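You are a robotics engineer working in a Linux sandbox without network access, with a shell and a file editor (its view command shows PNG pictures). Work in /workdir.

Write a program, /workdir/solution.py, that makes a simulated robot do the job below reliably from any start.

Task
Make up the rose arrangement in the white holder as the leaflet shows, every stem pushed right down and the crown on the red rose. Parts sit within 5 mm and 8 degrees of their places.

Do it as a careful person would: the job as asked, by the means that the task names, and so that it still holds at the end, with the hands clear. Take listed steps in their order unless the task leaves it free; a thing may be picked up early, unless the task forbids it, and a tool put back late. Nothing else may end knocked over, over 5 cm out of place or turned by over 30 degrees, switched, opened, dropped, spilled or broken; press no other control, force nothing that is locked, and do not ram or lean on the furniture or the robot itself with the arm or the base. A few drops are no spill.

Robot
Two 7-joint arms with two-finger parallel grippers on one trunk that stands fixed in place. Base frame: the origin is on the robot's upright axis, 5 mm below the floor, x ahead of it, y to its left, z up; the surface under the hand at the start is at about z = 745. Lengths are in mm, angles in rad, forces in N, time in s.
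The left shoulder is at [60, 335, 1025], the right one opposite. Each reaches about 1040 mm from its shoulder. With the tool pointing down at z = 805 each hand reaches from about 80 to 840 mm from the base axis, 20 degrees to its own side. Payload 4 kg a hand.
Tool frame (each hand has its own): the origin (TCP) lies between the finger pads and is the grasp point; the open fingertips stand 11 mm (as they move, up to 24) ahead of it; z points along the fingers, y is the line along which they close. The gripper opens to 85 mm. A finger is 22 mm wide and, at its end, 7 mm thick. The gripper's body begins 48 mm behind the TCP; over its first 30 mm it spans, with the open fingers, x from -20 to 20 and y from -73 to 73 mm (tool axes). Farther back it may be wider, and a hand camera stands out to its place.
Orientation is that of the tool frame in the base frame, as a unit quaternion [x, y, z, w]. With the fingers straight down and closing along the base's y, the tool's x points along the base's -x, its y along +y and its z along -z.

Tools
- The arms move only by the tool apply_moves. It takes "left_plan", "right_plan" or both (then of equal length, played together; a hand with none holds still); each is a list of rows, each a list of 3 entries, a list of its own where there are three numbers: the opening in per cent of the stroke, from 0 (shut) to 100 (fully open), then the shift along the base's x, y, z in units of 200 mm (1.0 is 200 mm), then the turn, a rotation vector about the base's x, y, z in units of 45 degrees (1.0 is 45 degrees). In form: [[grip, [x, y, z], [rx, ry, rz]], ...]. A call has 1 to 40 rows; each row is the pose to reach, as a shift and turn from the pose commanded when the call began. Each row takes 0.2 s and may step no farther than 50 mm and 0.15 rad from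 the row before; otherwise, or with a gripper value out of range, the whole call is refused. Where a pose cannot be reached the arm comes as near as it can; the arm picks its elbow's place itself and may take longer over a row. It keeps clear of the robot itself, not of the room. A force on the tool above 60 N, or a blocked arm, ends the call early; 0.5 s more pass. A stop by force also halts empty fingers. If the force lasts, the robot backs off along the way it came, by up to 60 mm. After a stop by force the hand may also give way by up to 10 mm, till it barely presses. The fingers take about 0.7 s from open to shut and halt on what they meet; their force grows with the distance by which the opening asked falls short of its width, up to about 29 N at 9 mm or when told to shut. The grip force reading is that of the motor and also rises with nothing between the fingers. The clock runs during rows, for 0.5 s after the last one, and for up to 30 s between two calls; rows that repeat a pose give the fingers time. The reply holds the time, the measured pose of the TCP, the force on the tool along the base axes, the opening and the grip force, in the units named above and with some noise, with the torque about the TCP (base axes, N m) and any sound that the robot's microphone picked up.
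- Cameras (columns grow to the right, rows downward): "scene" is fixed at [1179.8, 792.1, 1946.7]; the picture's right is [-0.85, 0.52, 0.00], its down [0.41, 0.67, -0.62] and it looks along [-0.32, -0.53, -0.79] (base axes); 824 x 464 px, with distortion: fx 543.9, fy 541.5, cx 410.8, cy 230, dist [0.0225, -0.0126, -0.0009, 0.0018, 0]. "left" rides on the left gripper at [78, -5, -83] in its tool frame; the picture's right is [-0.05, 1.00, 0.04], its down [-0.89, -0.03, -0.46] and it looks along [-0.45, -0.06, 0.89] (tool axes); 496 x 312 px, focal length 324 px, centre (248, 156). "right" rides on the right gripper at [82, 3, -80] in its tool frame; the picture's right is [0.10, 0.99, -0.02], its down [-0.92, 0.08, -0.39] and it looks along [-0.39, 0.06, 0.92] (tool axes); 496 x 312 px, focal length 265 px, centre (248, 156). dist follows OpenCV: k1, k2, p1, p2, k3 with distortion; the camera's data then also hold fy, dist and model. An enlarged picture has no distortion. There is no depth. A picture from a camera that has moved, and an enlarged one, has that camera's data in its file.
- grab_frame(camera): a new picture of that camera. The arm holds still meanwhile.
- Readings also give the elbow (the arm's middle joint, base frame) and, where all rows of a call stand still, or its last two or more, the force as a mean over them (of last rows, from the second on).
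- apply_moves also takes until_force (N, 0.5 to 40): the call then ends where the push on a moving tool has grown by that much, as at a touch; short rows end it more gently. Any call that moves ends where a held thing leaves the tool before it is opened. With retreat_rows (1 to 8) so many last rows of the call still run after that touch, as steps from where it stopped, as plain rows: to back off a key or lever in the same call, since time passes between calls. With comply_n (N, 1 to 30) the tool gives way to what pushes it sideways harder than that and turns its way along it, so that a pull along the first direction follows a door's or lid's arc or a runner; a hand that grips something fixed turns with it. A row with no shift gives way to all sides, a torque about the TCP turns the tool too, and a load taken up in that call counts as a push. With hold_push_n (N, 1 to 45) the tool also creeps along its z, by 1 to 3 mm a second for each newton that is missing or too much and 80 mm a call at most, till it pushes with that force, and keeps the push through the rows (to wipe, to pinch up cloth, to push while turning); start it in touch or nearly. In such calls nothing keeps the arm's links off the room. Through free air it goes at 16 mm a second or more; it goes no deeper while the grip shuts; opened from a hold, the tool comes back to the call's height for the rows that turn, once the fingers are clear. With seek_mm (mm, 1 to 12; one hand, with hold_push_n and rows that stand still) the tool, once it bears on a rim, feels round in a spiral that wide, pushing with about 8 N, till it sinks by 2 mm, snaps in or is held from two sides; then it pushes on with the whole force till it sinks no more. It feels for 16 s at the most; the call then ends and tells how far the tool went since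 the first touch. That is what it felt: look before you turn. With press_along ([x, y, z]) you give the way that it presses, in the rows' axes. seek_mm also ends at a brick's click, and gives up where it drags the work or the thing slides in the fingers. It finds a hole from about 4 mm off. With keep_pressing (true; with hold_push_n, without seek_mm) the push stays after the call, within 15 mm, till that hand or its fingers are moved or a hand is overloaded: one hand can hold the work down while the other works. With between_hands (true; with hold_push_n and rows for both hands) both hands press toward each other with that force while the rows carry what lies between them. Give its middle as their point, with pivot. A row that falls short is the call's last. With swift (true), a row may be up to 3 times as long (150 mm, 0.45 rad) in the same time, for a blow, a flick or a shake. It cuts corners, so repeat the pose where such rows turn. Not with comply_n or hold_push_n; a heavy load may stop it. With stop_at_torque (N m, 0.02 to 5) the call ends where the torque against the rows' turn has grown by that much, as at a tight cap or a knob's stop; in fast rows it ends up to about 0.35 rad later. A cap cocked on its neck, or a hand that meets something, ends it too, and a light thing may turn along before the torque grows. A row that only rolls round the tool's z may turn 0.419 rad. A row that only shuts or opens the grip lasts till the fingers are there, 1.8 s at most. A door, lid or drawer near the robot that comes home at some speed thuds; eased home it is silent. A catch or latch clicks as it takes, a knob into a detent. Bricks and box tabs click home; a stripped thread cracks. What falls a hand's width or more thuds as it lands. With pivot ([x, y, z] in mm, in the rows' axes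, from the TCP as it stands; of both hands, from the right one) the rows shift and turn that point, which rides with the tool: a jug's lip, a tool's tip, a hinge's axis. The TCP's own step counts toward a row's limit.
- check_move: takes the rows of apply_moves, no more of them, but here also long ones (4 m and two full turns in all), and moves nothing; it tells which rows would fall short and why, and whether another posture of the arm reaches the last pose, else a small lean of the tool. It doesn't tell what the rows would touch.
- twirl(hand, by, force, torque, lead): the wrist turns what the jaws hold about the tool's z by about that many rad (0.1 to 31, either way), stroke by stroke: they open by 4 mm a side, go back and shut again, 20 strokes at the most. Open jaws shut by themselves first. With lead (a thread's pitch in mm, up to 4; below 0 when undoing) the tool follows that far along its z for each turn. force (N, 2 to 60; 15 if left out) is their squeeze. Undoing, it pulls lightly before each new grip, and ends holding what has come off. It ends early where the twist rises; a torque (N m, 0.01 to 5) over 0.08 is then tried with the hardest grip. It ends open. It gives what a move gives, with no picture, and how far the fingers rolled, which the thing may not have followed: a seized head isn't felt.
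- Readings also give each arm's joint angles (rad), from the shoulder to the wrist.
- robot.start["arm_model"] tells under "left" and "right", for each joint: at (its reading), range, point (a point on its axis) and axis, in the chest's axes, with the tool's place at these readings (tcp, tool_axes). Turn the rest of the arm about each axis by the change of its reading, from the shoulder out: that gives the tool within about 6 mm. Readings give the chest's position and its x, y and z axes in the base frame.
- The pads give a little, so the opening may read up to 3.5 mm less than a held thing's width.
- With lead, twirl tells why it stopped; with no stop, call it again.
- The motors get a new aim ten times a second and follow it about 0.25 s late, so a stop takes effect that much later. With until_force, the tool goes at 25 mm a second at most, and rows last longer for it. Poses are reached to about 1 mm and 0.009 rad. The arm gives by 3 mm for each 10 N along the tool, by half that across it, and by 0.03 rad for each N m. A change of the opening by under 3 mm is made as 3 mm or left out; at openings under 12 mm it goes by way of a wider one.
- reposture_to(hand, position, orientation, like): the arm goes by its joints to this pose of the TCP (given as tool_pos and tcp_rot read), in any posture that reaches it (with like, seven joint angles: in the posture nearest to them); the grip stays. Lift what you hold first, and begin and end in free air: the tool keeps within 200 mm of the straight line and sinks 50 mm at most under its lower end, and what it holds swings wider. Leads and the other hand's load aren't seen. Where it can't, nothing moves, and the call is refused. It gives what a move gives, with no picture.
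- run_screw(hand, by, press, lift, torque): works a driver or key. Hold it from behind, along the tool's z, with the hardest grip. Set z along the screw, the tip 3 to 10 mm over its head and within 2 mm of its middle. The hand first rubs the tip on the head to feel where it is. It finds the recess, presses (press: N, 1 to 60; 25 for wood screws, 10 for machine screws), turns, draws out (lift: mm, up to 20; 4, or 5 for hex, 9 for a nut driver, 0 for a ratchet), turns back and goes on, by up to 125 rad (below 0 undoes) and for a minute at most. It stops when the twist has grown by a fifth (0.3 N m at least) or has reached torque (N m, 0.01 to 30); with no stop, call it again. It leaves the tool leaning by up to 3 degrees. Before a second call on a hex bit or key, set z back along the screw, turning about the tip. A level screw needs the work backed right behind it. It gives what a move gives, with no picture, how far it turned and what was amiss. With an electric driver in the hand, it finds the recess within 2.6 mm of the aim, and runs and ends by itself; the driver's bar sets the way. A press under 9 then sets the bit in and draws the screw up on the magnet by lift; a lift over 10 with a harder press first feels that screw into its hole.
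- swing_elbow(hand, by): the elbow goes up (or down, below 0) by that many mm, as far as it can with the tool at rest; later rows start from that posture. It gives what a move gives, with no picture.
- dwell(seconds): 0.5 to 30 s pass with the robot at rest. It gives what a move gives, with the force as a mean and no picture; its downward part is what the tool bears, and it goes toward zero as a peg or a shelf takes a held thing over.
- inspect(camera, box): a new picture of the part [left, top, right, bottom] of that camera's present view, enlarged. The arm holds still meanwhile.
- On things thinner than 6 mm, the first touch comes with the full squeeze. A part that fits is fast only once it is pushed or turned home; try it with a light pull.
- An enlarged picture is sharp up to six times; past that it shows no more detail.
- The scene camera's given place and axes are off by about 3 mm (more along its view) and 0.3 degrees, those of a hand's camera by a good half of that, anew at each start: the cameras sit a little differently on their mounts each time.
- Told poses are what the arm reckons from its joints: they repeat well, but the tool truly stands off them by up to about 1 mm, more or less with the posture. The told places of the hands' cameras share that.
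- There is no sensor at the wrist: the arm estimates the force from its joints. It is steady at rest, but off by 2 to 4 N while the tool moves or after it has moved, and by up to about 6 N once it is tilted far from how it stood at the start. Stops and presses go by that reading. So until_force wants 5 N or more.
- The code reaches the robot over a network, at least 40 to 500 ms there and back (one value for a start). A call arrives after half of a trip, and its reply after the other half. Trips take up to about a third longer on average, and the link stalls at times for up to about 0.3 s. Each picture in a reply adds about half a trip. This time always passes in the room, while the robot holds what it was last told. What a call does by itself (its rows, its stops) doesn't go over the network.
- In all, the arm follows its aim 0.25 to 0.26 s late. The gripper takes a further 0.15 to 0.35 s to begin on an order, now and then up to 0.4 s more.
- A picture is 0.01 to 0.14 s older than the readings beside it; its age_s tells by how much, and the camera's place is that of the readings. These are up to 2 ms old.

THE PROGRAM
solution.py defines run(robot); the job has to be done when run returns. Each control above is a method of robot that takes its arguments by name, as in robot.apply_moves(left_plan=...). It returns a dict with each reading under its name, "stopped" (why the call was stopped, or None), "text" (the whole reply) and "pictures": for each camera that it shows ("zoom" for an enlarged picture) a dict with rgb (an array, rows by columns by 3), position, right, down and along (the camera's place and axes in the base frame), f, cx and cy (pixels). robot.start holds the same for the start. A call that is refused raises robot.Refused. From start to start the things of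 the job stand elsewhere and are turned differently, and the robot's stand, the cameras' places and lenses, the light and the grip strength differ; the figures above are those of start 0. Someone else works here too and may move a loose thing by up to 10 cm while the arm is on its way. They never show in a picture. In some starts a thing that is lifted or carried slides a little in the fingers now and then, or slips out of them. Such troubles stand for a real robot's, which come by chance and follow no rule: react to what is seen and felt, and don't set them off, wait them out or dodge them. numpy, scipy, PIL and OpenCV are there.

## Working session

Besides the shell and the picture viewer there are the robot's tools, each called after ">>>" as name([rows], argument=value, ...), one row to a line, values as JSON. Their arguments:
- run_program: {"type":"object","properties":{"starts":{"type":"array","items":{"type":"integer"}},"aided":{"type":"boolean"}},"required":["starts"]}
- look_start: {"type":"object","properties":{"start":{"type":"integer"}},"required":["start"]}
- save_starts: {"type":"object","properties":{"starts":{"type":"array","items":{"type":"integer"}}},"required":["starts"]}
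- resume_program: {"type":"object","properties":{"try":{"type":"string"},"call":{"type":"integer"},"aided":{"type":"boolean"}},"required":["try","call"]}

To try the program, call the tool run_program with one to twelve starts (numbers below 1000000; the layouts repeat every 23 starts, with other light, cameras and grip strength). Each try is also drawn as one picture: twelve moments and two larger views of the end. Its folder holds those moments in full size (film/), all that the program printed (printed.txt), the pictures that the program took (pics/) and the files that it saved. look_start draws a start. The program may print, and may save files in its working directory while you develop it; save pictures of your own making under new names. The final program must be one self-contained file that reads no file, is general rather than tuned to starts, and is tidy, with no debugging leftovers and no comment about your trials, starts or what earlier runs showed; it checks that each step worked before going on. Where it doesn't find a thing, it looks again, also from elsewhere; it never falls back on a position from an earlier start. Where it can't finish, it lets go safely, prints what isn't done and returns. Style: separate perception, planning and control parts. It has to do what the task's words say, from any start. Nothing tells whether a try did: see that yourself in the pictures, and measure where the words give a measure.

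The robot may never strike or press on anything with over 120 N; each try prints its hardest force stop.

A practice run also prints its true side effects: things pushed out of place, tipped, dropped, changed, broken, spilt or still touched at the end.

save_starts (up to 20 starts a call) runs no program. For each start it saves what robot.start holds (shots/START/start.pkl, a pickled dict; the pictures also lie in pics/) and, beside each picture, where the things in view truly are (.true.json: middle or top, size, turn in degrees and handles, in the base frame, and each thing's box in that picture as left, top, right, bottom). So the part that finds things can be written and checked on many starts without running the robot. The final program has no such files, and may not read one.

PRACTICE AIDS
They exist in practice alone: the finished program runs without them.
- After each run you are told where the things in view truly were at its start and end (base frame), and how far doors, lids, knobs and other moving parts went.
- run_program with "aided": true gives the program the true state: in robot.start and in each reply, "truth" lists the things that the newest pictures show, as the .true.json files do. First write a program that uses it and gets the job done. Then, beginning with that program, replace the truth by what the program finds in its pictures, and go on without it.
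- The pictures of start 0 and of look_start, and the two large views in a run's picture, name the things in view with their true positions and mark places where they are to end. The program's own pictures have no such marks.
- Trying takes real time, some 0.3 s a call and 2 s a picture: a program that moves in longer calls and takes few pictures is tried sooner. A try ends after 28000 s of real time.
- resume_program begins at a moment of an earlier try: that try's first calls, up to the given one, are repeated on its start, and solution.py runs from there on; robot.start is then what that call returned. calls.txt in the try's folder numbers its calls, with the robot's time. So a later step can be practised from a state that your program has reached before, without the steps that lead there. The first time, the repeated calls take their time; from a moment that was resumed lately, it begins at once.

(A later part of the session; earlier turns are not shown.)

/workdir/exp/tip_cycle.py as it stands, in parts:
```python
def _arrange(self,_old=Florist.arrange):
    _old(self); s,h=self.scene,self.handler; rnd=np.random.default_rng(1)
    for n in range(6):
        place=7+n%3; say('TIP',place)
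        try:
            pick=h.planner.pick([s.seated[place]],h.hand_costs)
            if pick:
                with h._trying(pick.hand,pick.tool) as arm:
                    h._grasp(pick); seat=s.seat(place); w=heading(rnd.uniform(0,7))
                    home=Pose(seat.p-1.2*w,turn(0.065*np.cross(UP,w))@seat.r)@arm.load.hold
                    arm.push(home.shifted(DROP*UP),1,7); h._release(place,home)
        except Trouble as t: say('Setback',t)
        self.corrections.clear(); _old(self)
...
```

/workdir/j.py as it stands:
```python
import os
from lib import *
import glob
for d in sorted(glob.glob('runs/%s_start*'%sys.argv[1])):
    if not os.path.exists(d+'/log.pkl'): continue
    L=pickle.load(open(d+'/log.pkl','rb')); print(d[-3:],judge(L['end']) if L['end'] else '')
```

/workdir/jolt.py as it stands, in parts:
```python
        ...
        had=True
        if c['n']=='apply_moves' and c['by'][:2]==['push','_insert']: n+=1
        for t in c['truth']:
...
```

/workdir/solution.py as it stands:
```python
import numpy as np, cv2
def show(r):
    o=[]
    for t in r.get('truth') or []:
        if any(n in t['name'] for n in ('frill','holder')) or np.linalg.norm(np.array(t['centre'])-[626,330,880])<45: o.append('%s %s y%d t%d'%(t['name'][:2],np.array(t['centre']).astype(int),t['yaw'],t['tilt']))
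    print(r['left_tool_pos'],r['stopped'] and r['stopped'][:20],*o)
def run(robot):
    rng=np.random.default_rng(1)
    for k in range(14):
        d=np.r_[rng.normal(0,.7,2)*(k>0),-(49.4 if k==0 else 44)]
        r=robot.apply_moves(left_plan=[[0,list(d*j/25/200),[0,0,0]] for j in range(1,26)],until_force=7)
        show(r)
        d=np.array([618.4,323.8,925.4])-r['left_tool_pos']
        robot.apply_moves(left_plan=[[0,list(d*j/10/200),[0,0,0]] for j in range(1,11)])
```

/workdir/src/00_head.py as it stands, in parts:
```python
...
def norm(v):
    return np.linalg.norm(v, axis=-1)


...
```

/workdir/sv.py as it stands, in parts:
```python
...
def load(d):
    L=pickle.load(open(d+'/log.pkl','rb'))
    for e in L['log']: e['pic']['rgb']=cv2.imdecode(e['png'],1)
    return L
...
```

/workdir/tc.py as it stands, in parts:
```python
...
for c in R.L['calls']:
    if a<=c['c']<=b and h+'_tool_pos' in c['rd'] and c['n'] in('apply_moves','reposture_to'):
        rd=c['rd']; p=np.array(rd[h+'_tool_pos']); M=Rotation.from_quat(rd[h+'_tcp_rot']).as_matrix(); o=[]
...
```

View /workdir/runs/029_start137/film.png

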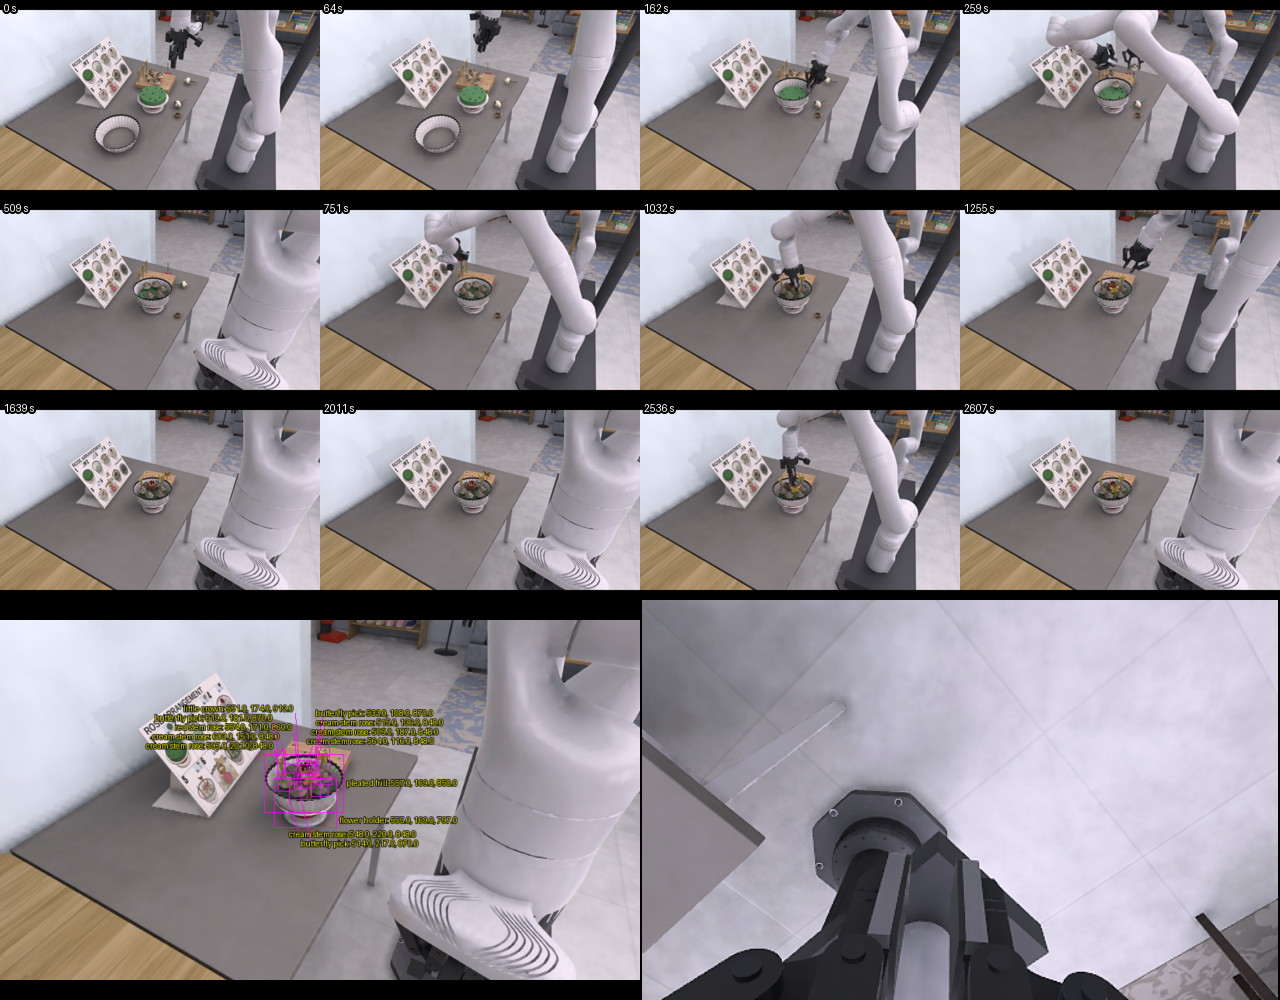

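```bash
cd /workdir && cat exp/crown_cycle.py; ls exp; cat rock.py | head -30; sed -n 1,140p src/16_kinds.py
```

```text
VARIANTS=[(11,-5,-1.5),(11,-6.5,-1.5),(11,-8,-2.5),(11,-6.5,-3)]
def _size_up(self,_old=Scene.size_up):
    _old(self)
    self.next_kind=None
    del self.next_kind
Scene.next_kind=lambda self: next((k for k in (self.red,self.crown) if self.open_places(k)),None)
def _arrange(self):
    s=self.scene; n=0
    for _ in range(120):
        try:
            if s.unchecked:
                p=s.unchecked[0]; k=s.seated[p].kind
                if not self.lookout.examine(self.handler.arm.hand,k,p,looks=1) and not self.lookout.examine(self.handler.arm.hand,k,p): say('LOST'); return
                if p=='crown':
                    say('RESULT',Crown.STROKES,s.offset(p,k.middle)); n+=1
                    if n>=24: return
                    s.admit([s.unseat(p)])
            else:
                Crown.STROKES=VARIANTS[n%len(VARIANTS)]
                self._transfer(s.next_kind())
        except Trouble as t: say('Setback',t); self._recover()
Florist.arrange=_arrange
hook(globals(),'crown_shifts',lambda r,*a:say('STROKES',Crown.STROKES,unit(r[0]).round(2).tolist()))
base.py
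base2.py
crown_cycle.py
drops.py
e1.py
e2.py
e3.py
e4.py
e5.py
rec.py
rp.py
tip_cycle.py
"""calls at which seated butterflies / the holder move while no hand is at them"""
from lib import *
import glob
for d in sorted(glob.glob('runs/%s'%sys.argv[1].replace('_','_start'))):
    R=Run(d); last={}
    for c in R.L['calls']:
        T=c['truth']; ho=[t for t in T or [] if 'holder' in t['name']]
        if not ho: continue
        ho=ho[0]; H=Holder(np.array([*ho['centre'][:2],ho['foot_top_z'][1]],float)); H.scale=ho['size'][0]/180; H.yaw=np.radians(ho['yaw']); now={'H':H.top}
        for t in T:
            if 'butterfly' in t['name'] and t['tilt']<8:
                e=t['centre']-H.holes[7:]; j=norm(e).argmin()
                if norm(e[j,:2])<10 and e[j,2]<28: now[j]=e[j]*[1,1,0]
        tools=[np.array(c['rd'][h+'_tool_pos']) for h in HANDS if h+'_tool_pos' in c['rd']]
        ch=[('H%.1f'%norm(now[k]-last[k]) if k=='H' else 'b%d %.1f>%.1f%s'%(k,norm(last[k]),norm(now[k]),'*'*any(norm(p-H.holes[7+k]-85*UP)<25 for p in tools))) for k in now if k in last and norm(now[k]-last[k])>(1.6 if k=='H' else 2.5)]
        if ch and not all('*' in x for x in ch): print(d[14:],c['c'],'/'.join([x for x in c['by'] if x not in('through','_swing')][:3]),ch)
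        last=now


# ---------------------------------------------------------------- Perception: the parts of the set
# A part's pose has its origin at the stem's tip or in the middle of the foot, and its z towards the top.
# Lying about, a stem rises by a slope (as a sine) up to the steepest.

STEM_RADIUS = 2.5
HALF_HOLE = 19.0  # about half the depth of the holes that the stems stand in


def stem_match(view, poses, tone, length, hidden=0.0):
    """How clearly a picture shows a stem of that tone, and how clearly it ends at the tip."""
    poses, cosine = facing(view, poses, 0)
    heights = np.linspace(4, length - 4, 7)
    probes = np.array([(0, y, h) for h in heights for y in (-4.6, -1.2, 1.2, 4.6)])
    values = view.sample(poses.place(probes))[..., tone].reshape(-1, 7, 4)
    ridge = soft(np.minimum(values[..., 1] - values[..., 0], values[..., 2] - values[..., 3]), 0.08)
    in_sight = ramp(length - np.reshape(hidden, (-1, 1)) - heights, 0, 6)
    onward = unit(across(poses.z, unit(view.pose.p - poses.p)))[:, None]
    end = view.sample(poses.point(0, 0, 2)[:, None] + np.array([[-4.0], [0]]) * onward)[..., tone]
    return (np.sum(ridge * in_sight, axis=1) / np.maximum(in_sight.sum(axis=1), 3),
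            soft(end[:, 1] - end[:, 0], 0.08) * in_sight[:, 0])


def golden_edge(view, inner, inward, outer, outward, gleam):
    """How clearly it is more golden behind the inner points of an edge than beyond its outer ones."""
    steps = [view.sample(inner - width * inward) - view.sample(outer + width * outward) for width in (1, 2.4)]
    return soft(np.array(steps) @ [gleam, 0, 1, 0], 0.15).mean(axis=(0, 2))


class Rose:
    tone, steepest = GREEN, 0.9

    def __init__(self, colour, scale):
        self.name, self.red = colour + " rose", colour == "red"
        self.length = scale * (113.7 if self.red else 89.1)
        self.stem, self.middle, self.radius = self.length - 43.5 * scale, self.length - 23 * scale, 22.3 * scale
        self.thickness, self.bud = 2 * self.radius, 13.4 * scale
        self.head = scale * np.array([(0, -42), (7, -42), (19, -34), (22.3, -27), (22, -16), (10, 0), (0, 0)]) + [0, self.length]

    def solids(self, pose):
        return [Lathe(pose, self.head), Rod(pose.point(0, 0, STEM_RADIUS), pose.point(0, 0, self.stem), STEM_RADIUS)]

    def head_match(self, view, poses):
        edge, normals = outline(view, poses, self.head[2:])
        middle = poses.point(0, 0, self.middle + 4)[:, None]
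        inside, outside = view.sample(edge - 2.5 * normals), view.sample(edge + 2.5 * normals)
        face = view.sample(middle + (edge - middle) * np.resize([0.3, 0.65], 16)[:, None])
        if self.red:
            return soft(inside - outside, 0.15)[..., RED].mean(axis=1) * 0.6 + soft(face[..., RED], 0.1).mean(axis=1) * 0.4
        step = soft(np.abs(inside - outside) @ [1, 2, 1.5, 2], 0.25).mean(axis=1)
        tinted = ramp(face[..., WARM], 0.02, 0.08) * ramp(face[..., WARM], 0.55, 0.4)
        cream = tinted * ramp(face[..., GREEN] + face[..., RED], 0.15, 0.05)
        return 1.2 * step * np.nan_to_num(cream).mean(axis=1)

    standing_match = head_match

    def match(self, view, poses):
        turned, cosine = facing(view, poses, self.stem)
        hidden = np.maximum(0, self.radius * cosine / np.sqrt(1.0001 - cosine ** 2) - 13)
        ridge, end = stem_match(view, poses, GREEN, self.stem, hidden)
        calyx = view.sample(turned.place(10 * heading(np.linspace(-1.4, 1.4, 5)) + (self.stem + 4) * UP))
        calyx = soft(calyx[..., GREEN], 0.08).mean(axis=1) * ramp(cosine, 0.45, 0.15)
        return 0.4 * ridge + 0.15 * end + 0.1 * calyx + 0.4 * self.head_match(view, poses)


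class Butterfly:
    """Its wings spread along its x."""

    name, tone, steepest, thickness = "butterfly", WARM, 0.6, 2 * STEM_RADIUS
    WING = np.array([(3, 104.2), (9.8, 95.6), (15.8, 95.3), (19.2, 100), (19, 109), (14.4, 114.4), (19.1, 119.6), (23.9, 124.8),
                     (24.5, 134.2), (14.4, 132.9), (3, 124.3)])

    def __init__(self, scale):
        self.length, self.stem, self.middle, self.radius = scale * np.array([134.5, 96, 116, 24.6])
        corners = scale * np.insert(self.WING, 1, 0, axis=1)
        edge, normals = (corners[1:] + corners[:-1]) / 2, unit(np.cross([0, 1, 0], np.diff(corners, axis=0)))
        self.corners, self.edge, self.normals = (np.vstack([half, half * [-1, 1, 1]]) for half in (corners, edge, normals))

    def solids(self, pose):
        wings = Box(Pose(pose.point(0, 0, self.middle), pose.r), [self.radius, 3, self.length - self.middle])
        return [wings, Rod(pose.point(0, 0, STEM_RADIUS), pose.point(0, 0, self.stem), STEM_RADIUS)]

    def head_match(self, view, poses, gleam=0.0):
        edge, normals, faces = poses.place(self.edge), self.normals @ np.swapaxes(poses.r, -1, -2), poses.y[:, None]
        outward = unit(np.cross(np.cross(faces, normals), view.pose.p - edge))
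        outward *= np.sign(dot(outward, normals))[..., None]
        return golden_edge(view, edge, normals, edge + 1.2 * np.abs(dot(outward, faces))[..., None] * outward, outward, gleam)

    def standing_match(self, view, poses):
        """From above the wings often show edge-on and gleam; then their outermost corners tell where they are."""
        corners = poses.place(self.corners)
        ways = unit(np.cross(view.pose.p - poses.point(0, 0, self.middle), poses.y))[:, None] * [[1], [-1]]
        outermost = np.argmax(ways @ np.swapaxes(unit(corners - view.pose.p), -1, -2), axis=2)
        tips = np.take_along_axis(corners, outermost[..., None], axis=1)
        return 0.8 * self.head_match(view, poses, 0.3) + 0.2 * golden_edge(view, tips, ways, tips, ways, 0.3)

    def match(self, view, poses):
        ridge, end = stem_match(view, poses, WARM, self.stem)
        return 0.4 * ridge + 0.05 * end + 0.6 * self.head_match(view, poses)


class Crown:
    name, tone, stem = "crown", WARM, 0

    def __init__(self, scale):
        self.length, self.middle, self.radius = scale * np.array([20.9, 10, 18.2])
        self.section = scale * np.array([(0, 0), (15.6, 0), (18.2, 20.9), (0, 20.9)])
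        self.band = scale * np.array([(0, 0), (15.6, 0), (16.5, 12), (0, 12)])
        self.pearl_ring, self.pearl = scale * (16.4 * heading(circle(48)) + 20.4 * UP), scale * 1.82

    def solids(self, pose):
        return [Lathe(pose, self.section)]

    def match(self, view, poses):
        edge, normals = outline(view, poses, self.band, 20)
        inside, outside = (view.sample(edge + side * normals)[..., WARM] for side in (-1.2, 2.5))
        turned = facing(view, poses, self.middle)[0]
        wall = view.sample(turned.place(self.band[1, 0] * heading(circle(16)) + 5 * UP))[..., WARM]
        light = view.sample(turned.place(self.pearl_ring))
        light = np.nan_to_num(light[..., LIGHT] - light[..., WARM])
        beaded = np.abs(light @ np.exp(8j * circle(48))) / 48
        return 0.45 * soft(inside - outside, 0.2).mean(axis=1) + 0.3 * soft(wall, 0.3).mean(axis=1) + 0.4 * soft(beaded, 0.1)

    def pearliness(self, view, near):
        """How much each pixel looks like the middle of a pearl: pale, with an edge all round."""
        size = self.pearl * view.project(near)[1]

        def moved(by):
            return cv2.warpAffine(view.tones, np.c_[np.eye(2), size * by[:2]], view.tones.shape[1::-1], borderMode=cv2.BORDER_REPLICATE)

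        edges = [soft(np.abs(moved((1 - width) * way) - moved((1 + width) * way)).sum(axis=-1), 0.2)
                 for way in heading(circle(10)) for width in (0.2, 0.45)]
        return 2 * np.mean(edges, axis=0) ** 3 * ramp(cv2.GaussianBlur(view.tones[..., WARM], (0, 0), size / 2.5), 0.35, 0.15)


class Frill:
    name, tone, stem = "frill", LIGHT, 0

    def __init__(self, scale):
```

```bash
cd /workdir && for r in $(ls runs | cut -c1-3 | sort -u | sed -n 10,29p); do d=$(ls -d runs/${r}_* | head -1); echo "$r n=$(ls -d runs/${r}_* | wc -l) $(grep -h -m2 'STROKES *=\|VARIANTS *=' $d/solution.py | cut -c1-90 | tr '\n' ' ')"; done; grep -n -A14 "def crown_shifts\|def _crown" runs/021_*/solution.py | cut -d- -f3- | head -40
```

```text
012 n=4 
013 n=12 
014 n=12 
015 n=2 
016 n=12 
017 n=2 
018 n=2 
019 n=2 
020 n=4 
021 n=10 
022 n=4     STROKES = 11.0, -6.0, -1.5 VARIANTS=[(11,-5,-1.5),(11,-6.5,-1.5),(11,-8,-2.5),(11,-6.5,-3)] 
023 n=10 STROKES = 10.3, -5.3, -1.0  # where the crown takes the red rose in turn: right over, back 
024 n=10 STROKES = 10.3, -5.3, -1.0  # where the crown takes the red rose in turn: right over, back 
025 n=10 STROKES = 10.3, -5.3, -1.0  # where the crown takes the red rose in turn: right over, back 
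026 n=4 STROKES = 10.3, -5.3, -1.0  # where the crown takes the red rose in turn: right over, back 
027 n=10 STROKES = 10.3, -5.3, -1.0  # where the crown takes the red rose in turn: right over, back 
028 n=6 STROKES = 10.3, -5.3, -1.0  # where the crown takes the red rose in turn: right over, back 
029 n=12 STROKES = 10.3, -5.3, -1.0  # where the crown takes the red rose in turn: right over, back 
030 n=1 
031 n=1 
runs/021_start73/solution.py:1566:def crown_shifts(lean):
    """Where to take the crown, from round the bud of a rose that leans so far, for it to come to rest near the middle."""
    far = norm(lean)
    if far > Rose.SWAY / 2 + 0.5:
        return np.outer([far, far - Rose.SWAY - Crown.PLAY, min(0, far - Rose.SWAY + Crown.PLAY)], unit(lean))
    return np.outer([far, max(0, far - Crown.PLAY)], unit(lean))


@dataclass
class Pick:
    cost: float
    hand: str
    thing: Thing
    grip: Grip
    tool: Pose

runs/021_start74/solution.py:1566:def crown_shifts(lean):
    """Where to take the crown, from round the bud of a rose that leans so far, for it to come to rest near the middle."""
    far = norm(lean)
    if far > Rose.SWAY / 2 + 0.5:
        return np.outer([far, far - Rose.SWAY - Crown.PLAY, min(0, far - Rose.SWAY + Crown.PLAY)], unit(lean))
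    return np.outer([far, max(0, far - Crown.PLAY)], unit(lean))


@dataclass
class Pick:
    cost: float
    hand: str
    thing: Thing
    grip: Grip
    tool: Pose

runs/021_start75/solution.py:1566:def crown_shifts(lean):
    """Where to take the crown, from round the bud of a rose that leans so far, for it to come to rest near the middle."""
    far = norm(lean)
    if far > Rose.SWAY / 2 + 0.5:
        return np.outer([far, far - Rose.SWAY - Crown.PLAY, min(0, far - Rose.SWAY + Crown.PLAY)], unit(lean))
    return np.outer([far, max(0, far - Crown.PLAY)], unit(lean))
```

```bash
cd /workdir && cat > cs.py <<'E'
"""cs.py RUNGLOB: truth through each crown release, in the stroke's frame (u along the first stroke)"""
import pickle,glob,numpy as np,sys
from numpy.linalg import norm
for f in sorted(glob.glob('runs/%s/log.pkl'%sys.argv[1].replace('_','_start'))):
    C=pickle.load(open(f,'rb'))['calls']; C=[c for c in C if c['n'] in('apply_moves','reposture_to') and c.get('truth')]
    def st(c):
        g=lambda n:next((t for t in c['truth'] if n in t['name']),None)
        h,r,k=g('holder'),g('red'),g('crown')
        if not(h and r and k): return None
        return np.array(h['centre'][:2]),np.array(r['centre'][:2])-h['centre'][:2],r['tilt'],np.array(k['centre'][:2])-h['centre'][:2],k['tilt'],r['yaw'],k['centre'][2]-h['centre'][2]
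    i=0
    while i<len(C):
        s=st(C[i])
        if '_release' in C[i]['by'] and s and norm(s[3])<15 and s[6]>100 and 'let_go' not in C[i]['by'] and 'grip' not in C[i]['by'] and 'push' in C[i-1]['by']:
            j=i
            while j<len(C) and '_release' in C[j]['by']: j+=1
            S=[st(c) for c in C[i-1:j+2]]
            if all(S):
                u=S[1][3]/max(norm(S[1][3]),1e-9); M=np.array([u,[-u[1],u[0]]])
                print(f[5:8],f[14:-8],C[i]['c'],' | '.join('r%+.0f%+.0f t%d c%+.0f%+.0f'%(*M@s[1],s[2],*M@s[3])+(' y%+d'%((s[5]-S[k-1][5]+180)%360-180) if k>0 and abs((s[5]-S[k-1][5]+180)%360-180)>6 else '') for k,s in enumerate(S) if k<len(S)-2 or k==len(S)-1),'=%.1f'%norm(S[-1][3]))
            i=j
        i+=1
E
python3 cs.py '029_*' | cut -c5-200 | head -60
```

```text
129 663 r+2+0 t4 c+6+2 | r+2+0 t4 c+9+0 | r-2+1 t3 c-6+5 | r-2+1 t3 c-2+4 | r-2+1 t2 c-2+2 | r-1+2 t3 c-2+5 | r-1+2 t3 c-2+5 | r-1+2 t3 c-2+5 =5.1
129 739 r+2-1 t3 c+3+1 | r+3-0 t4 c+9-0 | r-1+0 t1 c-6+1 | r-1+0 t1 c-3+1 | r-1+0 t1 c-1+0 | r+2+0 t3 c+7-1 | r+2+0 t3 c+7-1 | r+2+0 t3 c+7-1 =7.1
129 784 r+2-1 t4 c+6-0 | r+2-0 t4 c+9+0 | r-1+1 t0 c-5-0 | r-1+1 t0 c-1+1 | r-1+1 t0 c-1+1 | r-1+1 t0 c-1-0 | r-1+1 t0 c-1-0 | r-1+1 t0 c-1-0 =1.4
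130 670 r+2+0 t3 c+6-0 | r+2+0 t4 c+9+0 | r-2+1 t2 c-7+3 | r-2+1 t2 c-2+1 | r-2+1 t2 c-3+1 | r-2+2 t3 c-2+5 | r-2+2 t3 c-2+5 | r-2+2 t3 c-2+5 =5.1
130 785 r+2-2 t3 c+4-3 | r+3+0 t4 c+11+0 | r-1-1 t1 c-4-2 | r-1-1 t1 c+1-1 | r+0-1 t0 c-1-2 | r-2+1 t2 c-6+2 | r-1-0 t2 c-6+1 | r-1-0 t2 c-6+1 =5.8
130 903 r+2+0 t3 c+7+2 | r+2+0 t4 c+9+0 | r-2+0 t2 c-7+0 | r-2+0 t2 c-2+0 | r-2+0 t1 c-2+0 | r-1-2 t2 c+1-4 | r+1-2 t3 c+4-4 | r+1-2 t3 c+4-4 =5.7
130 1099 r+2-0 t4 c+7+2 | r+2-0 t4 c+9+0 | r-2-1 t2 c-7-2 | r-2-1 t2 c-2+0 | r-2-1 t1 c-2-1 | r+1-1 t3 c+6-2 | r+1-1 t3 c+6-2 | r+1-1 t3 c+6-2 =6.4
130 1229 r+2+0 t4 c+9+0 | r+2+0 t4 c+9+0 | r+0+0 t1 c-4+0 | r+0+0 t1 c-1+0 | r-1+0 t1 c-1+0 | r-1+0 t0 c-2+0 | r-1+0 t0 c-2+0 | r-1+0 t0 c-2+0 =2.0
132 635 r+2+0 t4 c+8-0 | r+3-1 t4 c+10+0 | r-2-1 t0 c-4-0 | r-2-1 t0 c-1-0 | r-2-1 t0 c-1-0 | r-1-0 t0 c+0+0 | r-1-0 t0 c+0+0 | r-1-0 t0 c+0+0 =0.0
133 662 r+0+0 t0 c-0-1 | r+3+0 t4 c+9+0 | r-1+0 t1 c-4+0 | r-1-0 t0 c-1-0 | r-1-0 t0 c-1-0 | r-1-0 t0 c-1-0 | r-1-0 t0 c-1-0 | r-1-0 t0 c-1-0 =1.0
134 520 r+1+1 t0 c+4+1 | r+3-0 t4 c+10+0 | r+0+1 t1 c-3+1 | r+0+1 t1 c-1+2 | r+0+1 t1 c+0+1 | r-1+1 t1 c-1+1 | r-1+1 t1 c-1+1 | r-1+1 t1 c-1+1 =1.4
135 613 r+2-1 t4 c+5+0 | r+3-0 t5 c+9-0 | r-1+1 t1 c-4+1 | r-1+1 t1 c-1+1 | r-1+1 t1 c-1+1 | r+2+0 t4 c+5+0 | r+2+0 t4 c+6-1 | r+2+0 t4 c+6-1 =6.1
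135 656 r+2-1 t4 c+8+1 | r+3+0 t5 c+11+0 y+8 | r-1+1 t1 c-4+0 | r-1+1 t1 c+1-1 | r-1+1 t1 c+0+0 | r-1-0 t1 c-1-1 | r-1-0 t1 c-1-1 | r-1-0 t1 c-1-1 =1.0
136 676 r+3-1 t4 c+6-4 | r+2-0 t4 c+9+0 | r-2-1 t1 c-6+1 | r-2-1 t1 c-2+0 | r-2-1 t1 c-3+1 | r-0+1 t2 c+0+4 | r+1+0 t2 c+4+4 | r+1+0 t2 c+4+4 =5.4
136 838 r+2+0 t3 c+4+1 | r+2+0 t4 c+9-0 y+7 | r-2-0 t1 c-6-0 | r-1-0 t0 c-1+1 | r-0+1 t1 c-2-0 | r-0+1 t1 c-2-0 | r-2-1 t1 c-4-4 | r-2-1 t1 c-4-4 =5.8
136 934 r+1-1 t0 c+2-0 | r+3-1 t4 c+9+0 | r-1-0 t1 c-6-1 | r-1-0 t1 c-2-1 | r-1-0 t1 c-2-1 | r-1-0 t1 c-2-1 | r-1-0 t1 c-2-1 | r-1-0 t1 c-2-1 =2.2
136 1106 r+2+0 t2 c+5+1 | r+3+0 t4 c+10+0 | r-1-0 t1 c-4-1 | r-1-0 t1 c-2-0 | r-1-0 t0 c-1-1 | r+2-1 t3 c+6-1 | r+2-1 t3 c+6-1 | r+2-1 t3 c+6-1 =6.3
136 1185 r+3-1 t4 c+6-0 | r+3-1 t4 c+9+0 | r-1-0 t1 c-6-2 | r-1-0 t1 c-2-1 | r-1-0 t1 c-1-1 | r+3+0 t3 c+7-0 | r+3+0 t3 c+7-0 | r+3+0 t3 c+7-0 =7.1
136 1232 r+3-0 t4 c+7+0 | r+3-0 t4 c+10+0 | r-1-1 t2 c-4-3 | r-1-1 t2 c-1-3 | r-1-1 t2 c+1-2 | r+2-2 t3 c+5-3 | r+2-2 t3 c+5-3 | r+2-2 t3 c+5-3 =5.7
136 1325 r+2-1 t4 c+5-1 | r+3+0 t4 c+10-0 | r-1+1 t0 c-4+1 | r-1+1 t0 c-1-0 | r-0+1 t0 c+1+1 | r+3-1 t3 c+5-2 | r+3-1 t3 c+5-2 | r+3-1 t3 c+5-2 =5.7
136 1372 r+3-1 t4 c+4+0 | r+3-1 t4 c+9+0 | r-2-0 t1 c-6-1 | r-2-0 t1 c-1-1 | r-2-0 t1 c-1+0 | r+2+0 t3 c+6+1 | r+2+0 t3 c+6+1 | r+2+0 t3 c+6+1 =6.3
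136 1419 r+1-2 t4 c+4-3 | r+2-0 t4 c+8+0 | r-1-1 t2 c-5-1 | r-1-2 t2 c-2-0 | r-0-2 t2 c-2-1 | r-1-2 t2 c-2-1 | r-2-0 t2 c-4+0 | r-2-0 t2 c-4+0 | r-2-0 t2 c-4+0 =4.1
137 656 r+2-1 t4 c+6-1 | r+3-1 t4 c+9+0 | r-1+0 t1 c-5+0 | r-1+0 t1 c-2-0 | r-1+0 t1 c-2-1 | r+2-1 t3 c+4-3 | r+2-1 t3 c+4-3 | r+2-1 t3 c+4-3 =5.4
137 723 r+2-1 t3 c+4-0 | r+2-1 t4 c+8-0 | r-1-0 t3 c-7+1 | r-1-0 t3 c-4+0 | r-2+1 t3 c-3+1 | r-2+1 t3 c-4+0 | r-2+1 t3 c-4+0 | r-2+1 t3 c-4+0 =3.6
137 859 r+2+0 t4 c+5-0 | r+2+0 t4 c+10+0 | r-1+0 t1 c-5+0 | r-1+0 t1 c-1-1 | r-1+0 t1 c-2-0 | r-1-2 t2 c-1-4 | r+1-2 t3 c+2-4 | r+1-2 t3 c+2-4 =5.0
137 986 r+3+0 t4 c+7+1 | r+3+0 t4 c+9+0 | r-2-0 t1 c-6-1 | r-2-0 t1 c-3-0 | r-2-0 t1 c-2-0 | r-0+1 t1 c-0+3 | r+2+1 t2 c+4+2 | r+2+1 t2 c+4+2 =4.5
137 1053 r+2+0 t3 c+6+1 | r+3-0 t4 c+10+0 y+7 | r-1-1 t1 c-6+1 | r-1-1 t1 c-1+0 | r-1+0 t1 c-2-1 | r+0-2 t2 c+0-4 | r+0-2 t2 c+1-5 | r+0-2 t2 c+1-5 =5.0
137 1247 r+2-1 t2 c+5+0 | r+3-0 t4 c+9+0 | r-2-1 t1 c-6-1 | r-2-1 t1 c-1-1 | r-2-1 t1 c-2-1 | r+2-1 t3 c+6-2 | r+2-1 t3 c+6-2 | r+2-1 t3 c+6-2 =5.8
137 1291 r+3-1 t3 c+7+0 | r+2+0 t4 c+9+0 | r-2-1 t0 c-4+0 | r-2-1 t0 c-1-2 | r-2-1 t0 c-1-0 | r+2+0 t4 c+7+1 | r+2+0 t4 c+7+1 | r+2+0 t4 c+7+1 =7.3
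137 1335 r+2-1 t4 c+5-1 | r+2+0 t4 c+9+0 | r-2-1 t0 c-6-1 | r-2-1 t0 c-1+0 | r-2-1 t0 c-2-1 | r-1-2 t1 c+0-3 | r+2+0 t4 c+5+0 | r+2+0 t4 c+5+0 =5.0
137 1378 r+2+0 t4 c+6-0 | r+2-1 t4 c+9+0 | r-2-0 t1 c-7-1 | r-2-0 t1 c-2-1 | r-2-0 t1 c-1-0 | r+2+0 t3 c+7+1 | r+2+0 t3 c+7+1 | r+2+0 t3 c+7+1 =7.0
137 1421 r+2-1 t4 c+6-1 | r+2+0 t4 c+9+0 | r-2-0 t1 c-5-0 | r-2-0 t1 c-2-2 | r-2-0 t1 c-2+1 | r+2+0 t4 c+6+2 | r+2+0 t4 c+6+2 | r+2+0 t4 c+6+2 =6.4
138 599 r+2+1 t3 c+5+0 | r+2+1 t4 c+9-0 | r-1+0 t2 c-6-0 | r-1+0 t2 c-4-0 | r-1+0 t1 c-2+1 | r-1-1 t2 c-2-1 | r-1-1 t2 c-2-1 | r-1-1 t2 c-2-1 =2.0
139 504 r+1+0 t2 c+4+1 | r+3+0 t4 c+10+0 | r-1-1 t0 c-5-0 | r-1-1 t0 c+0+0 | r-1-1 t0 c-1-0 | r-1-1 t0 c-1-1 | r-1-1 t0 c-1-1 | r-1-1 t0 c-1-1 =1.4
```

```bash
cd /workdir && for r in 016 017 018 019 020; do d=$(ls -d runs/${r}_* | head -1); echo "== $r"; grep -n -A7 "def crown_shifts" $d/solution.py | cut -c1-150| tail -5; grep -n "SWAY\b.*=\|PLAY\b.*=" $d/solution.py | head -3 | cut -c1-120; done; python3 cs.py '01[6789]_*' 2>&1 | cut -c1-170 | head -40
```

```text
== 016
570:    PLAY, DROP = 2.5, 1.2  # its room round the red rose's bud, and how far over its seat it is let go
== 017
570:    PLAY, DROP = 2.5, 1.2  # its room round the red rose's bud, and how far over its seat it is let go
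== 018
570:    PLAY, DROP = 2.5, 1.2  # its room round the red rose's bud, and how far over its seat it is let go
== 019
== 020
1569-    if far > Rose.SWAY / 2 + 0.5:
1570-        return np.outer([far, far - Rose.SWAY - Crown.PLAY, min(0, far - Rose.SWAY + Crown.PLAY)], unit(lean))
1571-    return np.outer([far, max(0, far - Crown.PLAY)], unit(lean))
1572-
1573-
506:    SWAY = 10.0  # how far the red one's top goes from resting on one side of its hole to resting on the other
571:    PLAY = 2.0  # its room round the red rose's bud
018 55 1008 r-1+0 t3 c-5-1 | r+1+0 t1 c+2+0 | r+1-2 t2 c+4-4 | r+1-2 t2 c+4-4 | r+1-2 t2 c+4-4 =5.4
018 56 571 r-2-0 t3 c-2-0 | r+2+0 t1 c+5+0 | r-1+1 t2 c-3+3 | r-1+1 t2 c-3+3 | r-1+1 t2 c-3+3 =3.6
019 61 578 r+0+3 t4 c+0+5 | r+0+1 t2 c+1+0 | r+1+3 t4 c+2+3 | r+1+3 t4 c+2+3 | r+1+3 t4 c+2+3 =3.6
019 64 988 r-2-1 t4 c-4+1 | r+0+0 t2 c+1+0 | r+1+0 t0 c+4+0 | r+1+0 t0 c+4+0 | r+1+0 t0 c+4+0 =4.2
```

```bash
cd /workdir && grep -n -B3 -A8 "Crown.PLAY\|crown.PLAY" runs/019_start61/solution.py | cut -c1-160 | head -40;  grep -n -B3 -A6 "rown.PLAY\|kind.PLAY" $(ls -d runs/016_* | head -1)/solution.py | cut -c1-160 | head -24; for r in 013 014 016 020 021; do python3 j.py $r 2>/dev/null | grep -o "red[0-9./]*\|cro[0-9./]*" | tr '\n' ' '; echo; done; python3 cs.py '02[01]_*' | cut -c1-170 | head -24
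```

```text
2216-        if place == "crown":
2217-            middle = home.shifted(max(Crown.DROP, arm.pose.p[2] - home.p[2] + 0.5) * UP + self.scene.tip_offset(Holder.CENTRE[0]))
2218-            first = bearing(arm.pose.p - middle.p)
2219:            arm.through([middle.shifted(Crown.PLAY * heading(first + angle)) for angle in circle(16)] + [middle], 1)
2220-        self.scene.book(Thing(load.kind, home @ load.hold.inverse()), place)
2221-        arm.let_go(load.grip.release)
2222-
2223-    def straighten(self, place):
2224-        """Takes hold of a seated part again, and sets it upright and turns it right."""
2225-        scene, thing = self.scene, self.scene.seated[place]
red1.4/2 cro4.5/2 red2.2/2 cro4.5/2 red2.0/3 cro4.0/3 red1.4/0 red1.4/1 cro5.0/1 red3.2/3 cro6.4/3 red2.0/2 red3.7/4 cro7.7/4 red2.2/3 
red0.5/0 cro0.7/0 red1.1/0 cro1.3/0 red2.2/2 cro6.7/2 red2.2/3 cro3.3/3 red2.3/4 cro5.9/4 red2.2/1 cro4.1/1 red2.0/4 red2.1/1 cro4.1/1 red1.7/2 cro3.2/2 red1.4/2 cro3.2/2 red2.0/1 cro5.4/1 

red1.0/0 cro1.0/0 red1.0/0 cro1.4/0 red2.1/0 cro1.0/0 red2.0/4 cro36.5/75 
red2.0/3 cro3.2/3 red1.0/1 cro2.2/1 red2.0/3 cro8.1/3 red2.2/1 cro3.2/1 red1.0/0 cro2.0/0 red1.5/1 cro3.6/1 red2.3/2 cro7.2/2 red2.2/2 cro4.1/2 red2.5/2 cro7.3/2 red2.8/3 cro3.6/3 
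020 64 649 r+0-1 t0 c+2-1 | r+0-1 t0 c+2+0 | r+0-1 t0 c+1-0 | r+2+1 t3 c+4+4 | r+2+1 t3 c+4+4 | r+2+1 t3 c+4+4 =5.4
020 64 684 r+2-0 t3 c+6-2 | r+2+1 t3 c+5-0 | r+2-0 t3 c+5-1 | r+2-0 t3 c+6-2 | r+2-0 t3 c+6-2 | r+2-0 t3 c+6-2 =6.4
020 64 720 r-2+1 t3 c-6+3 | r+1+0 t0 c+2+0 | r+1+0 t0 c+1+0 | r+1+0 t0 c+1+0 | r+1+0 t0 c+1+0 | r+1+0 t0 c+1+0 =1.0
020 65 866 r+2+0 t3 c+7+0 | r+2+0 t3 c+5+0 | r+2+0 t3 c+6+0 | r+2+0 t3 c+6+0 | r+2+0 t3 c+6+0 | r+2+0 t3 c+6+0 =6.0
020 65 970 r-3+0 t4 c-7+3 | r+1+0 t0 c+1+0 | r+1+0 t0 c+2+0 | r+1+0 t0 c+1+1 | r+1+0 t0 c+1+1 | r+1+0 t0 c+1+1 =1.4
020 66 740 r+1+2 t4 c+4+7 | r+1-1 t1 c+1+0 | r+1-1 t1 c+1-1 | r+0-2 t0 c+0-1 | r+0-2 t0 c+0-1 | r+0-2 t0 c+0-1 =1.0
020 68 499 r-2+0 t4 c-3-0 | r-2+0 t4 c+4+0 | r-2+0 t4 c+5+0 | r-2+0 t4 c+5-1 | r-2-1 t4 c+30+4 | r-2-1 t4 c+30+4 | r-2-1 t4 c+30+4 =29.7
021 73 478 r+1-0 t3 c+5-1 | r+1+0 t2 c+4+0 | r+1-0 t2 c+3-1 | r+2-1 t4 c+6-2 | r+2-1 t4 c+6-2 | r+2-1 t4 c+6-2 =6.1
021 73 564 r-2-1 t4 c-5-2 | r+2+0 t3 c+4+0 | r+2+0 t3 c+3+1 | r+2+0 t3 c+3+1 | r+2+0 t3 c+3+1 | r+2+0 t3 c+3+1 =3.2
021 74 532 r-1-2 t3 c-4-4 | r+1+0 t1 c+2+0 | r+1+0 t1 c+2+1 | r+1+0 t1 c+2+1 | r+1+0 t1 c+2+1 | r+1+0 t1 c+2+1 =2.0
021 75 488 r+0-1 t2 c+3-1 | r+0-1 t2 c+1+0 | r+1-1 t2 c+1+0 | r+2+1 t3 c+4+3 | r+2+1 t3 c+4+3 | r+2+1 t3 c+4+3 =5.1
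021 75 526 r+2-1 t3 c+4-1 | r+0+0 t1 c+3+0 | r+0+0 t1 c+3-1 | r+2-1 t4 c+7-6 | r+2-1 t4 c+7-6 | r+2-1 t4 c+7-6 =9.2
021 76 637 r-2-1 t2 c-6-2 | r+1+0 t1 c+1+0 | r+1+0 t1 c+2+0 | r+1-2 t1 c+1-3 | r+1-2 t1 c+1-3 | r+1-2 t1 c+1-3 =3.2
021 77 570 r-2+1 t3 c-6+3 | r+1+0 t0 c+1+0 | r+1+0 t0 c+2+0 | r+1+0 t0 c+2+0 | r+1+0 t0 c+2+0 | r+1+0 t0 c+2+0 =2.0
021 80 571 r-1+0 t3 c-6-2 | r+1+1 t2 c+4+0 | r+0+0 t1 c+2-1 | r+1-2 t3 c+4-4 | r+3-1 t4 c+6-2 | r+3-1 t4 c+6-2 =6.4
021 80 613 r-2+1 t3 c-2+2 | r+2+0 t3 c+4+0 | r+2+0 t3 c+5-1 | r+2+0 t3 c+5-1 | r+2+0 t3 c+5-1 | r+2+0 t3 c+5-1 =5.0
021 80 652 r-1+0 t3 c-6+0 | r+2+0 t1 c+2+0 | r+0-1 t1 c+2+0 | r+1-0 t1 c+4-0 | r+1-0 t1 c+4-0 | r+1-0 t1 c+4-0 =3.6
021 92 577 r+0+0 t0 c+0+2 | r+0+0 t0 c+1+0 | r+0+0 t0 c+1+1 | r+1+0 t2 c+4+0 | r+1+0 t2 c+5-1 | r+1+0 t2 c+5-1 =5.1
021 92 617 r+1+0 t2 c+5+1 | r-1-0 t1 c+2+0 | r-0+1 t0 c+2+1 | r+1-0 t2 c+7+0 | r+1-0 t2 c+7+0 | r+1-0 t2 c+7+0 =6.7
021 93 573 r-1-1 t3 c-5-2 | r+2-1 t2 c+4+0 | r+2-1 t2 c+4+1 | r+2+1 t2 c+4+2 | r+2+1 t2 c+4+2 | r+2+1 t2 c+4+2 =4.1
021 94 542 r+0+1 t0 c+1+1 | r+0+1 t0 c+1+0 | r+0+1 t0 c+2-1 | r+2-2 t3 c+6-5 | r+2-2 t3 c+6-5 | r+2-2 t3 c+6-5 =7.8
021 95 524 r+2+1 t3 c+4+2 | r+2+0 t3 c+2+0 | r+2+0 t3 c+2+0 | r+1+2 t3 c+1+4 | r+2+2 t3 c+2+3 | r+2+2 t3 c+2+3 =3.6
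```

```bash
cd /workdir && ls runs/031_start140/pics | head -8; f=$(ls shots/*/pics/*scene*.true.json | head -1); head -c 700 $f; echo; sed -n 60,100p exp/rec.py | cut -c1-250; cat src/64_lookout.py | sed -n 1,170p
```

```text
150_zoom.json
150_zoom.png
151_left.json
151_left.png
153_zoom.json
153_zoom.png
154_left.json
154_left.png
{"time_s": 0.0, "things": [{"name": "flower holder", "centre": [701.0, 57.0, 795.0], "size": [180.0, 180.0, 99.0], "yaw": -56.0, "tilt": 0, "foot_top_z": [745.0, 844.0], "box": [386, 206, 453, 269]}, {"name": "pleated frill", "centre": [858.0, 329.0, 778.0], "size": [218.0, 218.0, 66.0], "yaw": -150.0, "tilt": 0, "foot_top_z": [745.0, 811.0], "box": [376, 302, 471, 389]}, {"name": "cream stem rose", "centre": [396.0, -123.0, 767.0], "size": [44.0, 44.0, 89.0], "yaw": 24.0, "tilt": 90, "foot_top_z": [745.0, 790.0], "box": [459, 154, 486, 170]}, {"name": "cream stem rose", "centre": [409.0, -306.0, 767.0], "size": [44.0, 44.0, 89.0], "yaw": -133.0, "tilt": 90, "foot_top_z": [739.0, 794.0], "bo
Arm.travel=_travel
class _Robot:
    def __init__(s,r): s.r=r; s.start=r.start; s.Refused=r.Refused; G['truth']=r.start.get('truth')
    def __getattr__(s,n):
        def call(**k):
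            G['calls']=G.get('calls',0)+1
            try: r=getattr(s.r,n)(**k)
            except s.Refused as e: say('  REFUSED',n,str(e)[:200]); raise
            G.update({x:r[x] for x in ('time','truth') if x in r}); f=sys._getframe(); names=[]
            while f: names.append(f.f_code.co_name); f=f.f_back
            CALLS.append(dict(c=G['calls'],n=n,by=[x for x in names[1:9] if x not in('w','_move')],truth=r.get('truth'),pics=list(r.get('pictures') or []),rd={k:v for k,v in r.items() if k.startswith(('left_','right_','time'))}))
            snd=[(x,r[x]) for x in r if 'sound' in x or 'heard' in x]
            if n=='check_move' and 'fall short' in r['text']: say('  cm',' '.join(r['text'].split())[:330])
            if snd or r['stopped'] and 'until_force' not in k: say('  STOP',r['stopped'],snd)
            elif r['stopped'] and r['stopped'][:25] not in G.setdefault('seen',set()): G['seen'].add(r['stopped'][:25]); say('  stop',r['stopped'])
            return r
        return call
def run(robot,_run=run):
    import builtins; globals()['print']=lambda *a,**k:builtins.print(*a,**k) if k or not a[0].startswith('Setback') else say(*a)
    try: _run(_Robot(robot))
    except Exception: say(traceback.format_exc()); print('CRASH')
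    finally:
        try:
            if G.get('truth'): G['truth']=robot.grab_frame(camera='scene')['truth']
        except Exception: pass
        say('END'); pickle.dump(dict(start={k:v for k,v in robot.start.items() if k!='pictures'},end=G.get('truth'),log=LOG,calls=CALLS,events=EV,mountings=snap(G.get('mountings'))),open('log.pkl','wb'))
Florist.PATIENCE=10
hook(Handler,'straighten',before=lambda h,p:say('STRAIGHTEN',p))


# ---------------------------------------------------------------- Control: getting about and looking

class Lookout:
    """Takes the hands from place to place, and keeps the scene up to date with their cameras."""

    def __init__(self, robot):
        readings = dict(robot.start)
        self.arms = {hand: Arm(robot, hand, readings) for hand in HANDS}
        self.cameras = Cameras(robot, self.arms)
        self.scene, self.parked, self.visited = None, set(), np.zeros((0, 3))

    def _room(self, hand):
        """What an arm has to keep clear of. It stays high till the leaflet, the tallest thing, has been found."""
        beside = self.arms[other(hand)]
        solids = beside.kinematics.solids(beside.joints, 25)
        if self.scene and self.scene.leaflet:
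            return solids + self.scene.obstacles(), self.scene.table + (50 if self.scene.surveyed else 140)
        return solids, USUAL_TABLE + 305

    def travel(self, hand, goal, posture):
        self.parked.discard(hand)
        self.arms[hand].travel(goal, posture, *self._room(hand))

    def _travel_to_any(self, hand, goals):
        for goal, posture in goals:
            with suppress(NoWay):
                self.travel(hand, goal, posture)
                return True
        return False

    def park(self, hand):
        work = self.scene.ground if self.scene else np.array([[600, 0, USUAL_TABLE]])
        if hand not in self.parked and self._travel_to_any(hand, resting_poses(self.arms[hand].kinematics, work, self.cameras.eye)):
            self.parked.add(hand)

    def aim(self, hand, target, eyes, cost, roll=0.0):
        """Points a hand's camera at the target from the cheapest eye that it can get to; tells whether it could."""
        arm, mount = self.arms[hand], self.cameras.mounts[hand]
        if arm.opening > 20:
            arm.grip(14)
        arrived = self._travel_to_any(hand, viewpoints(arm.kinematics, arm.joints, mount, arm.balls, target, eyes, cost, *self._room(hand), roll))
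        self.visited = np.vstack([self.visited[-20:], (arm.pose @ mount).p])
        return arrived

    def _staleness(self, eyes):
        """A cost on camera places near those of the latest looks."""
        return 0.5 * ramp(norm(eyes[:, None] - self.visited), 150, 0).sum(axis=1)

    def nearer(self, point):
        """The hand that gets to a point more easily."""
        return min(HANDS, key=lambda hand: norm(point - self.arms[hand].kinematics.shoulder) + 150 * (hand in self.parked))

    def find_holder(self):
        """Finds the holder, learns the cameras' errors on it, and takes stock of the table."""
        views = list(self.cameras.first.values())
        for angle in (0, 0.5, -0.5, 1, -1):
            for top in find_foam(views)[:2]:
                self.scene = Scene(Holder(top))
                overviews = self._calibrate()
                if overviews:
                    return self.survey(views=overviews)
            self.scene, target = None, 650 * heading(angle) + USUAL_TABLE * UP
            hand, eyes = self.nearer(target), eyes_around(target, [560], [60, 75])
            self.park(other(hand))
            self.aim(hand, target, eyes, norm(eyes) / 100)
            views = [self.cameras.whole(hand), self.cameras.whole("scene")]
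        raise Trouble("the holder wasn't found")

    def _calibrate(self):
        """Looks at the foam's holes with all cameras. Gives the wide pictures, or nothing if the pictures disagree."""
        scene, holder, sightings, overviews = self.scene, self.scene.holder, [], []

        def sight(camera, margin):
            sighting = Sighting(self.cameras.close_up(camera, holder.top, margin), holder, 45, 0.1 if sightings else np.pi / 3)
            if len(sighting.numbers) >= 6:
                sightings.append(sighting)
                holder.top, holder.yaw = sighting.top, sighting.yaw

        def hover(hand, offset, roll):
            eyes = eyes_around(holder.top, norm(offset) * np.array([1, 1.15, 1.3]), [45, 55, 65, 75, 85])
            return self.aim(hand, holder.top, eyes, norm(eyes - holder.top - offset) / 100, roll)

        first = other(self.nearer(holder.top))
        for hand in (first, other(first)):
            self.park(other(hand))
            side = bearing(self.arms[hand].kinematics.shoulder - holder.top)
            for sign in (-1, 1):
                if hover(hand, 130 * heading(side + sign) + 370 * UP, 1.2 * sign):
                    overviews.append(self.cameras.whole(hand))
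                    sight(hand, 100)
            if sightings and not scene.leaflet:
                calibrate(holder, sightings, self.cameras.mountings)
                scene.find_fixtures(overviews + list(self.cameras.first.values()))
            for sign in (1, -1):
                if scene.leaflet and hover(hand, 20 * heading(side) + 190 * UP, 1.2 * sign):
                    sight(hand, 78)
        self.park(other(first))
        sight("scene", 100)
        if len(sightings) < 3:
            return []
        calibrate(holder, sightings, self.cameras.mountings)
        scene.size_up()
        return overviews if all(norm(sighting.errors(holder).mean(axis=0)) < 2 for sighting in sightings) else []

    def survey(self, focus=None, views=(), rounds=3):
        """Looks over the table, most of all round the focus, till all parts are found or the rounds are over."""
        scene, aimed = self.scene, []
        for hand in HANDS:
            self.park(hand)
        views = [*views, self.cameras.close_up("scene", scene.holder.top, 480)]
        for round_number in range(rounds):
            while len(aimed) < 3 * (round_number + 1) or len(views) < 7 > len(aimed):
                target, eyes, cost = next_view(scene, views, aimed, focus)
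                aimed.append(target)
                hand = self.nearer(target)
                self.park(other(hand))
                if self.aim(hand, target, eyes, cost + self._staleness(eyes)):
                    views.append(self.cameras.whole(hand))
            if scene.take_stock(views):
                return

    def _view_holder(self, hand, elevation, focus, fresh):
        """Pictures of the holder by a hand's camera, which is aimed near the focus, and by the scene camera."""
        top, beside = self.scene.holder.top + 30 * UP, self.arms[other(hand)]
        target = top if focus is None else (top + 2 * focus) / 3
        eyes = eyes_around(target, [270, 340, 420], [50, 62, 75, 85])
        ways = unit(eyes - target)
        cost = np.abs(np.degrees(np.arcsin(ways[:, 2])) - elevation) / 15 + norm(eyes - target) / 150 + 2 * ways @ unit(self.cameras.eye - top)
        hidden = ~sight_is_free(eyes[:, None], self.scene.holder.holes, beside.kinematics.solids(beside.joints, 5))
        aimed = self.aim(hand, target, eyes, cost + 4 * hidden.mean(axis=1) + fresh * self._staleness(eyes))
        return [self.cameras.close_up(camera, top, 135) for camera in [hand] * aimed + ["scene"]]

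    def track_holder(self, hand, focus=None, fresh=False):
        """Makes sure where the holder stands; gives the pictures that show it, the scene camera's last."""
        for elevation in (60 if fresh else 75, 85, 55):
            views = self._view_holder(hand, elevation, focus, fresh)
            if self.scene.track_holder(views):
                return views
            self.scene.track_holder([self.cameras.whole(hand), self.cameras.close_up("scene", self.scene.holder.top, 240)])
            focus, fresh = None, True
        raise Trouble("the holder isn't where it was")

    def examine(self, hand, kind, place, looks=3):
        """Looks at a place of the arrangement, from new sides if something seems amiss; tells whether it holds such a part."""
        self.park(other(hand))
        views, seen = [], False
        for look in range(looks):
            views = views[:-1] + self.track_holder(hand, self.scene.seat(place).point(0, 0, kind.middle), look > 0)
            seen = self.scene.check_place(views, kind, place) or seen
            if seen and self.scene.flaw(place) in (None, "leaning")[:look + 1]:
                break
        return seen

    def review(self, hand):
        """Looks at the tall parts, which later work may have rocked, and notes those that need a closer look."""
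        self.park(other(hand))
        scene, views = self.scene, self.track_holder(hand)
        for place, thing in list(scene.seated.items()):
            if thing.kind in scene.tall and (not scene.check_place(views, thing.kind, place) or scene.flaw(place)):
                scene.forget(scene.seated[place])
```

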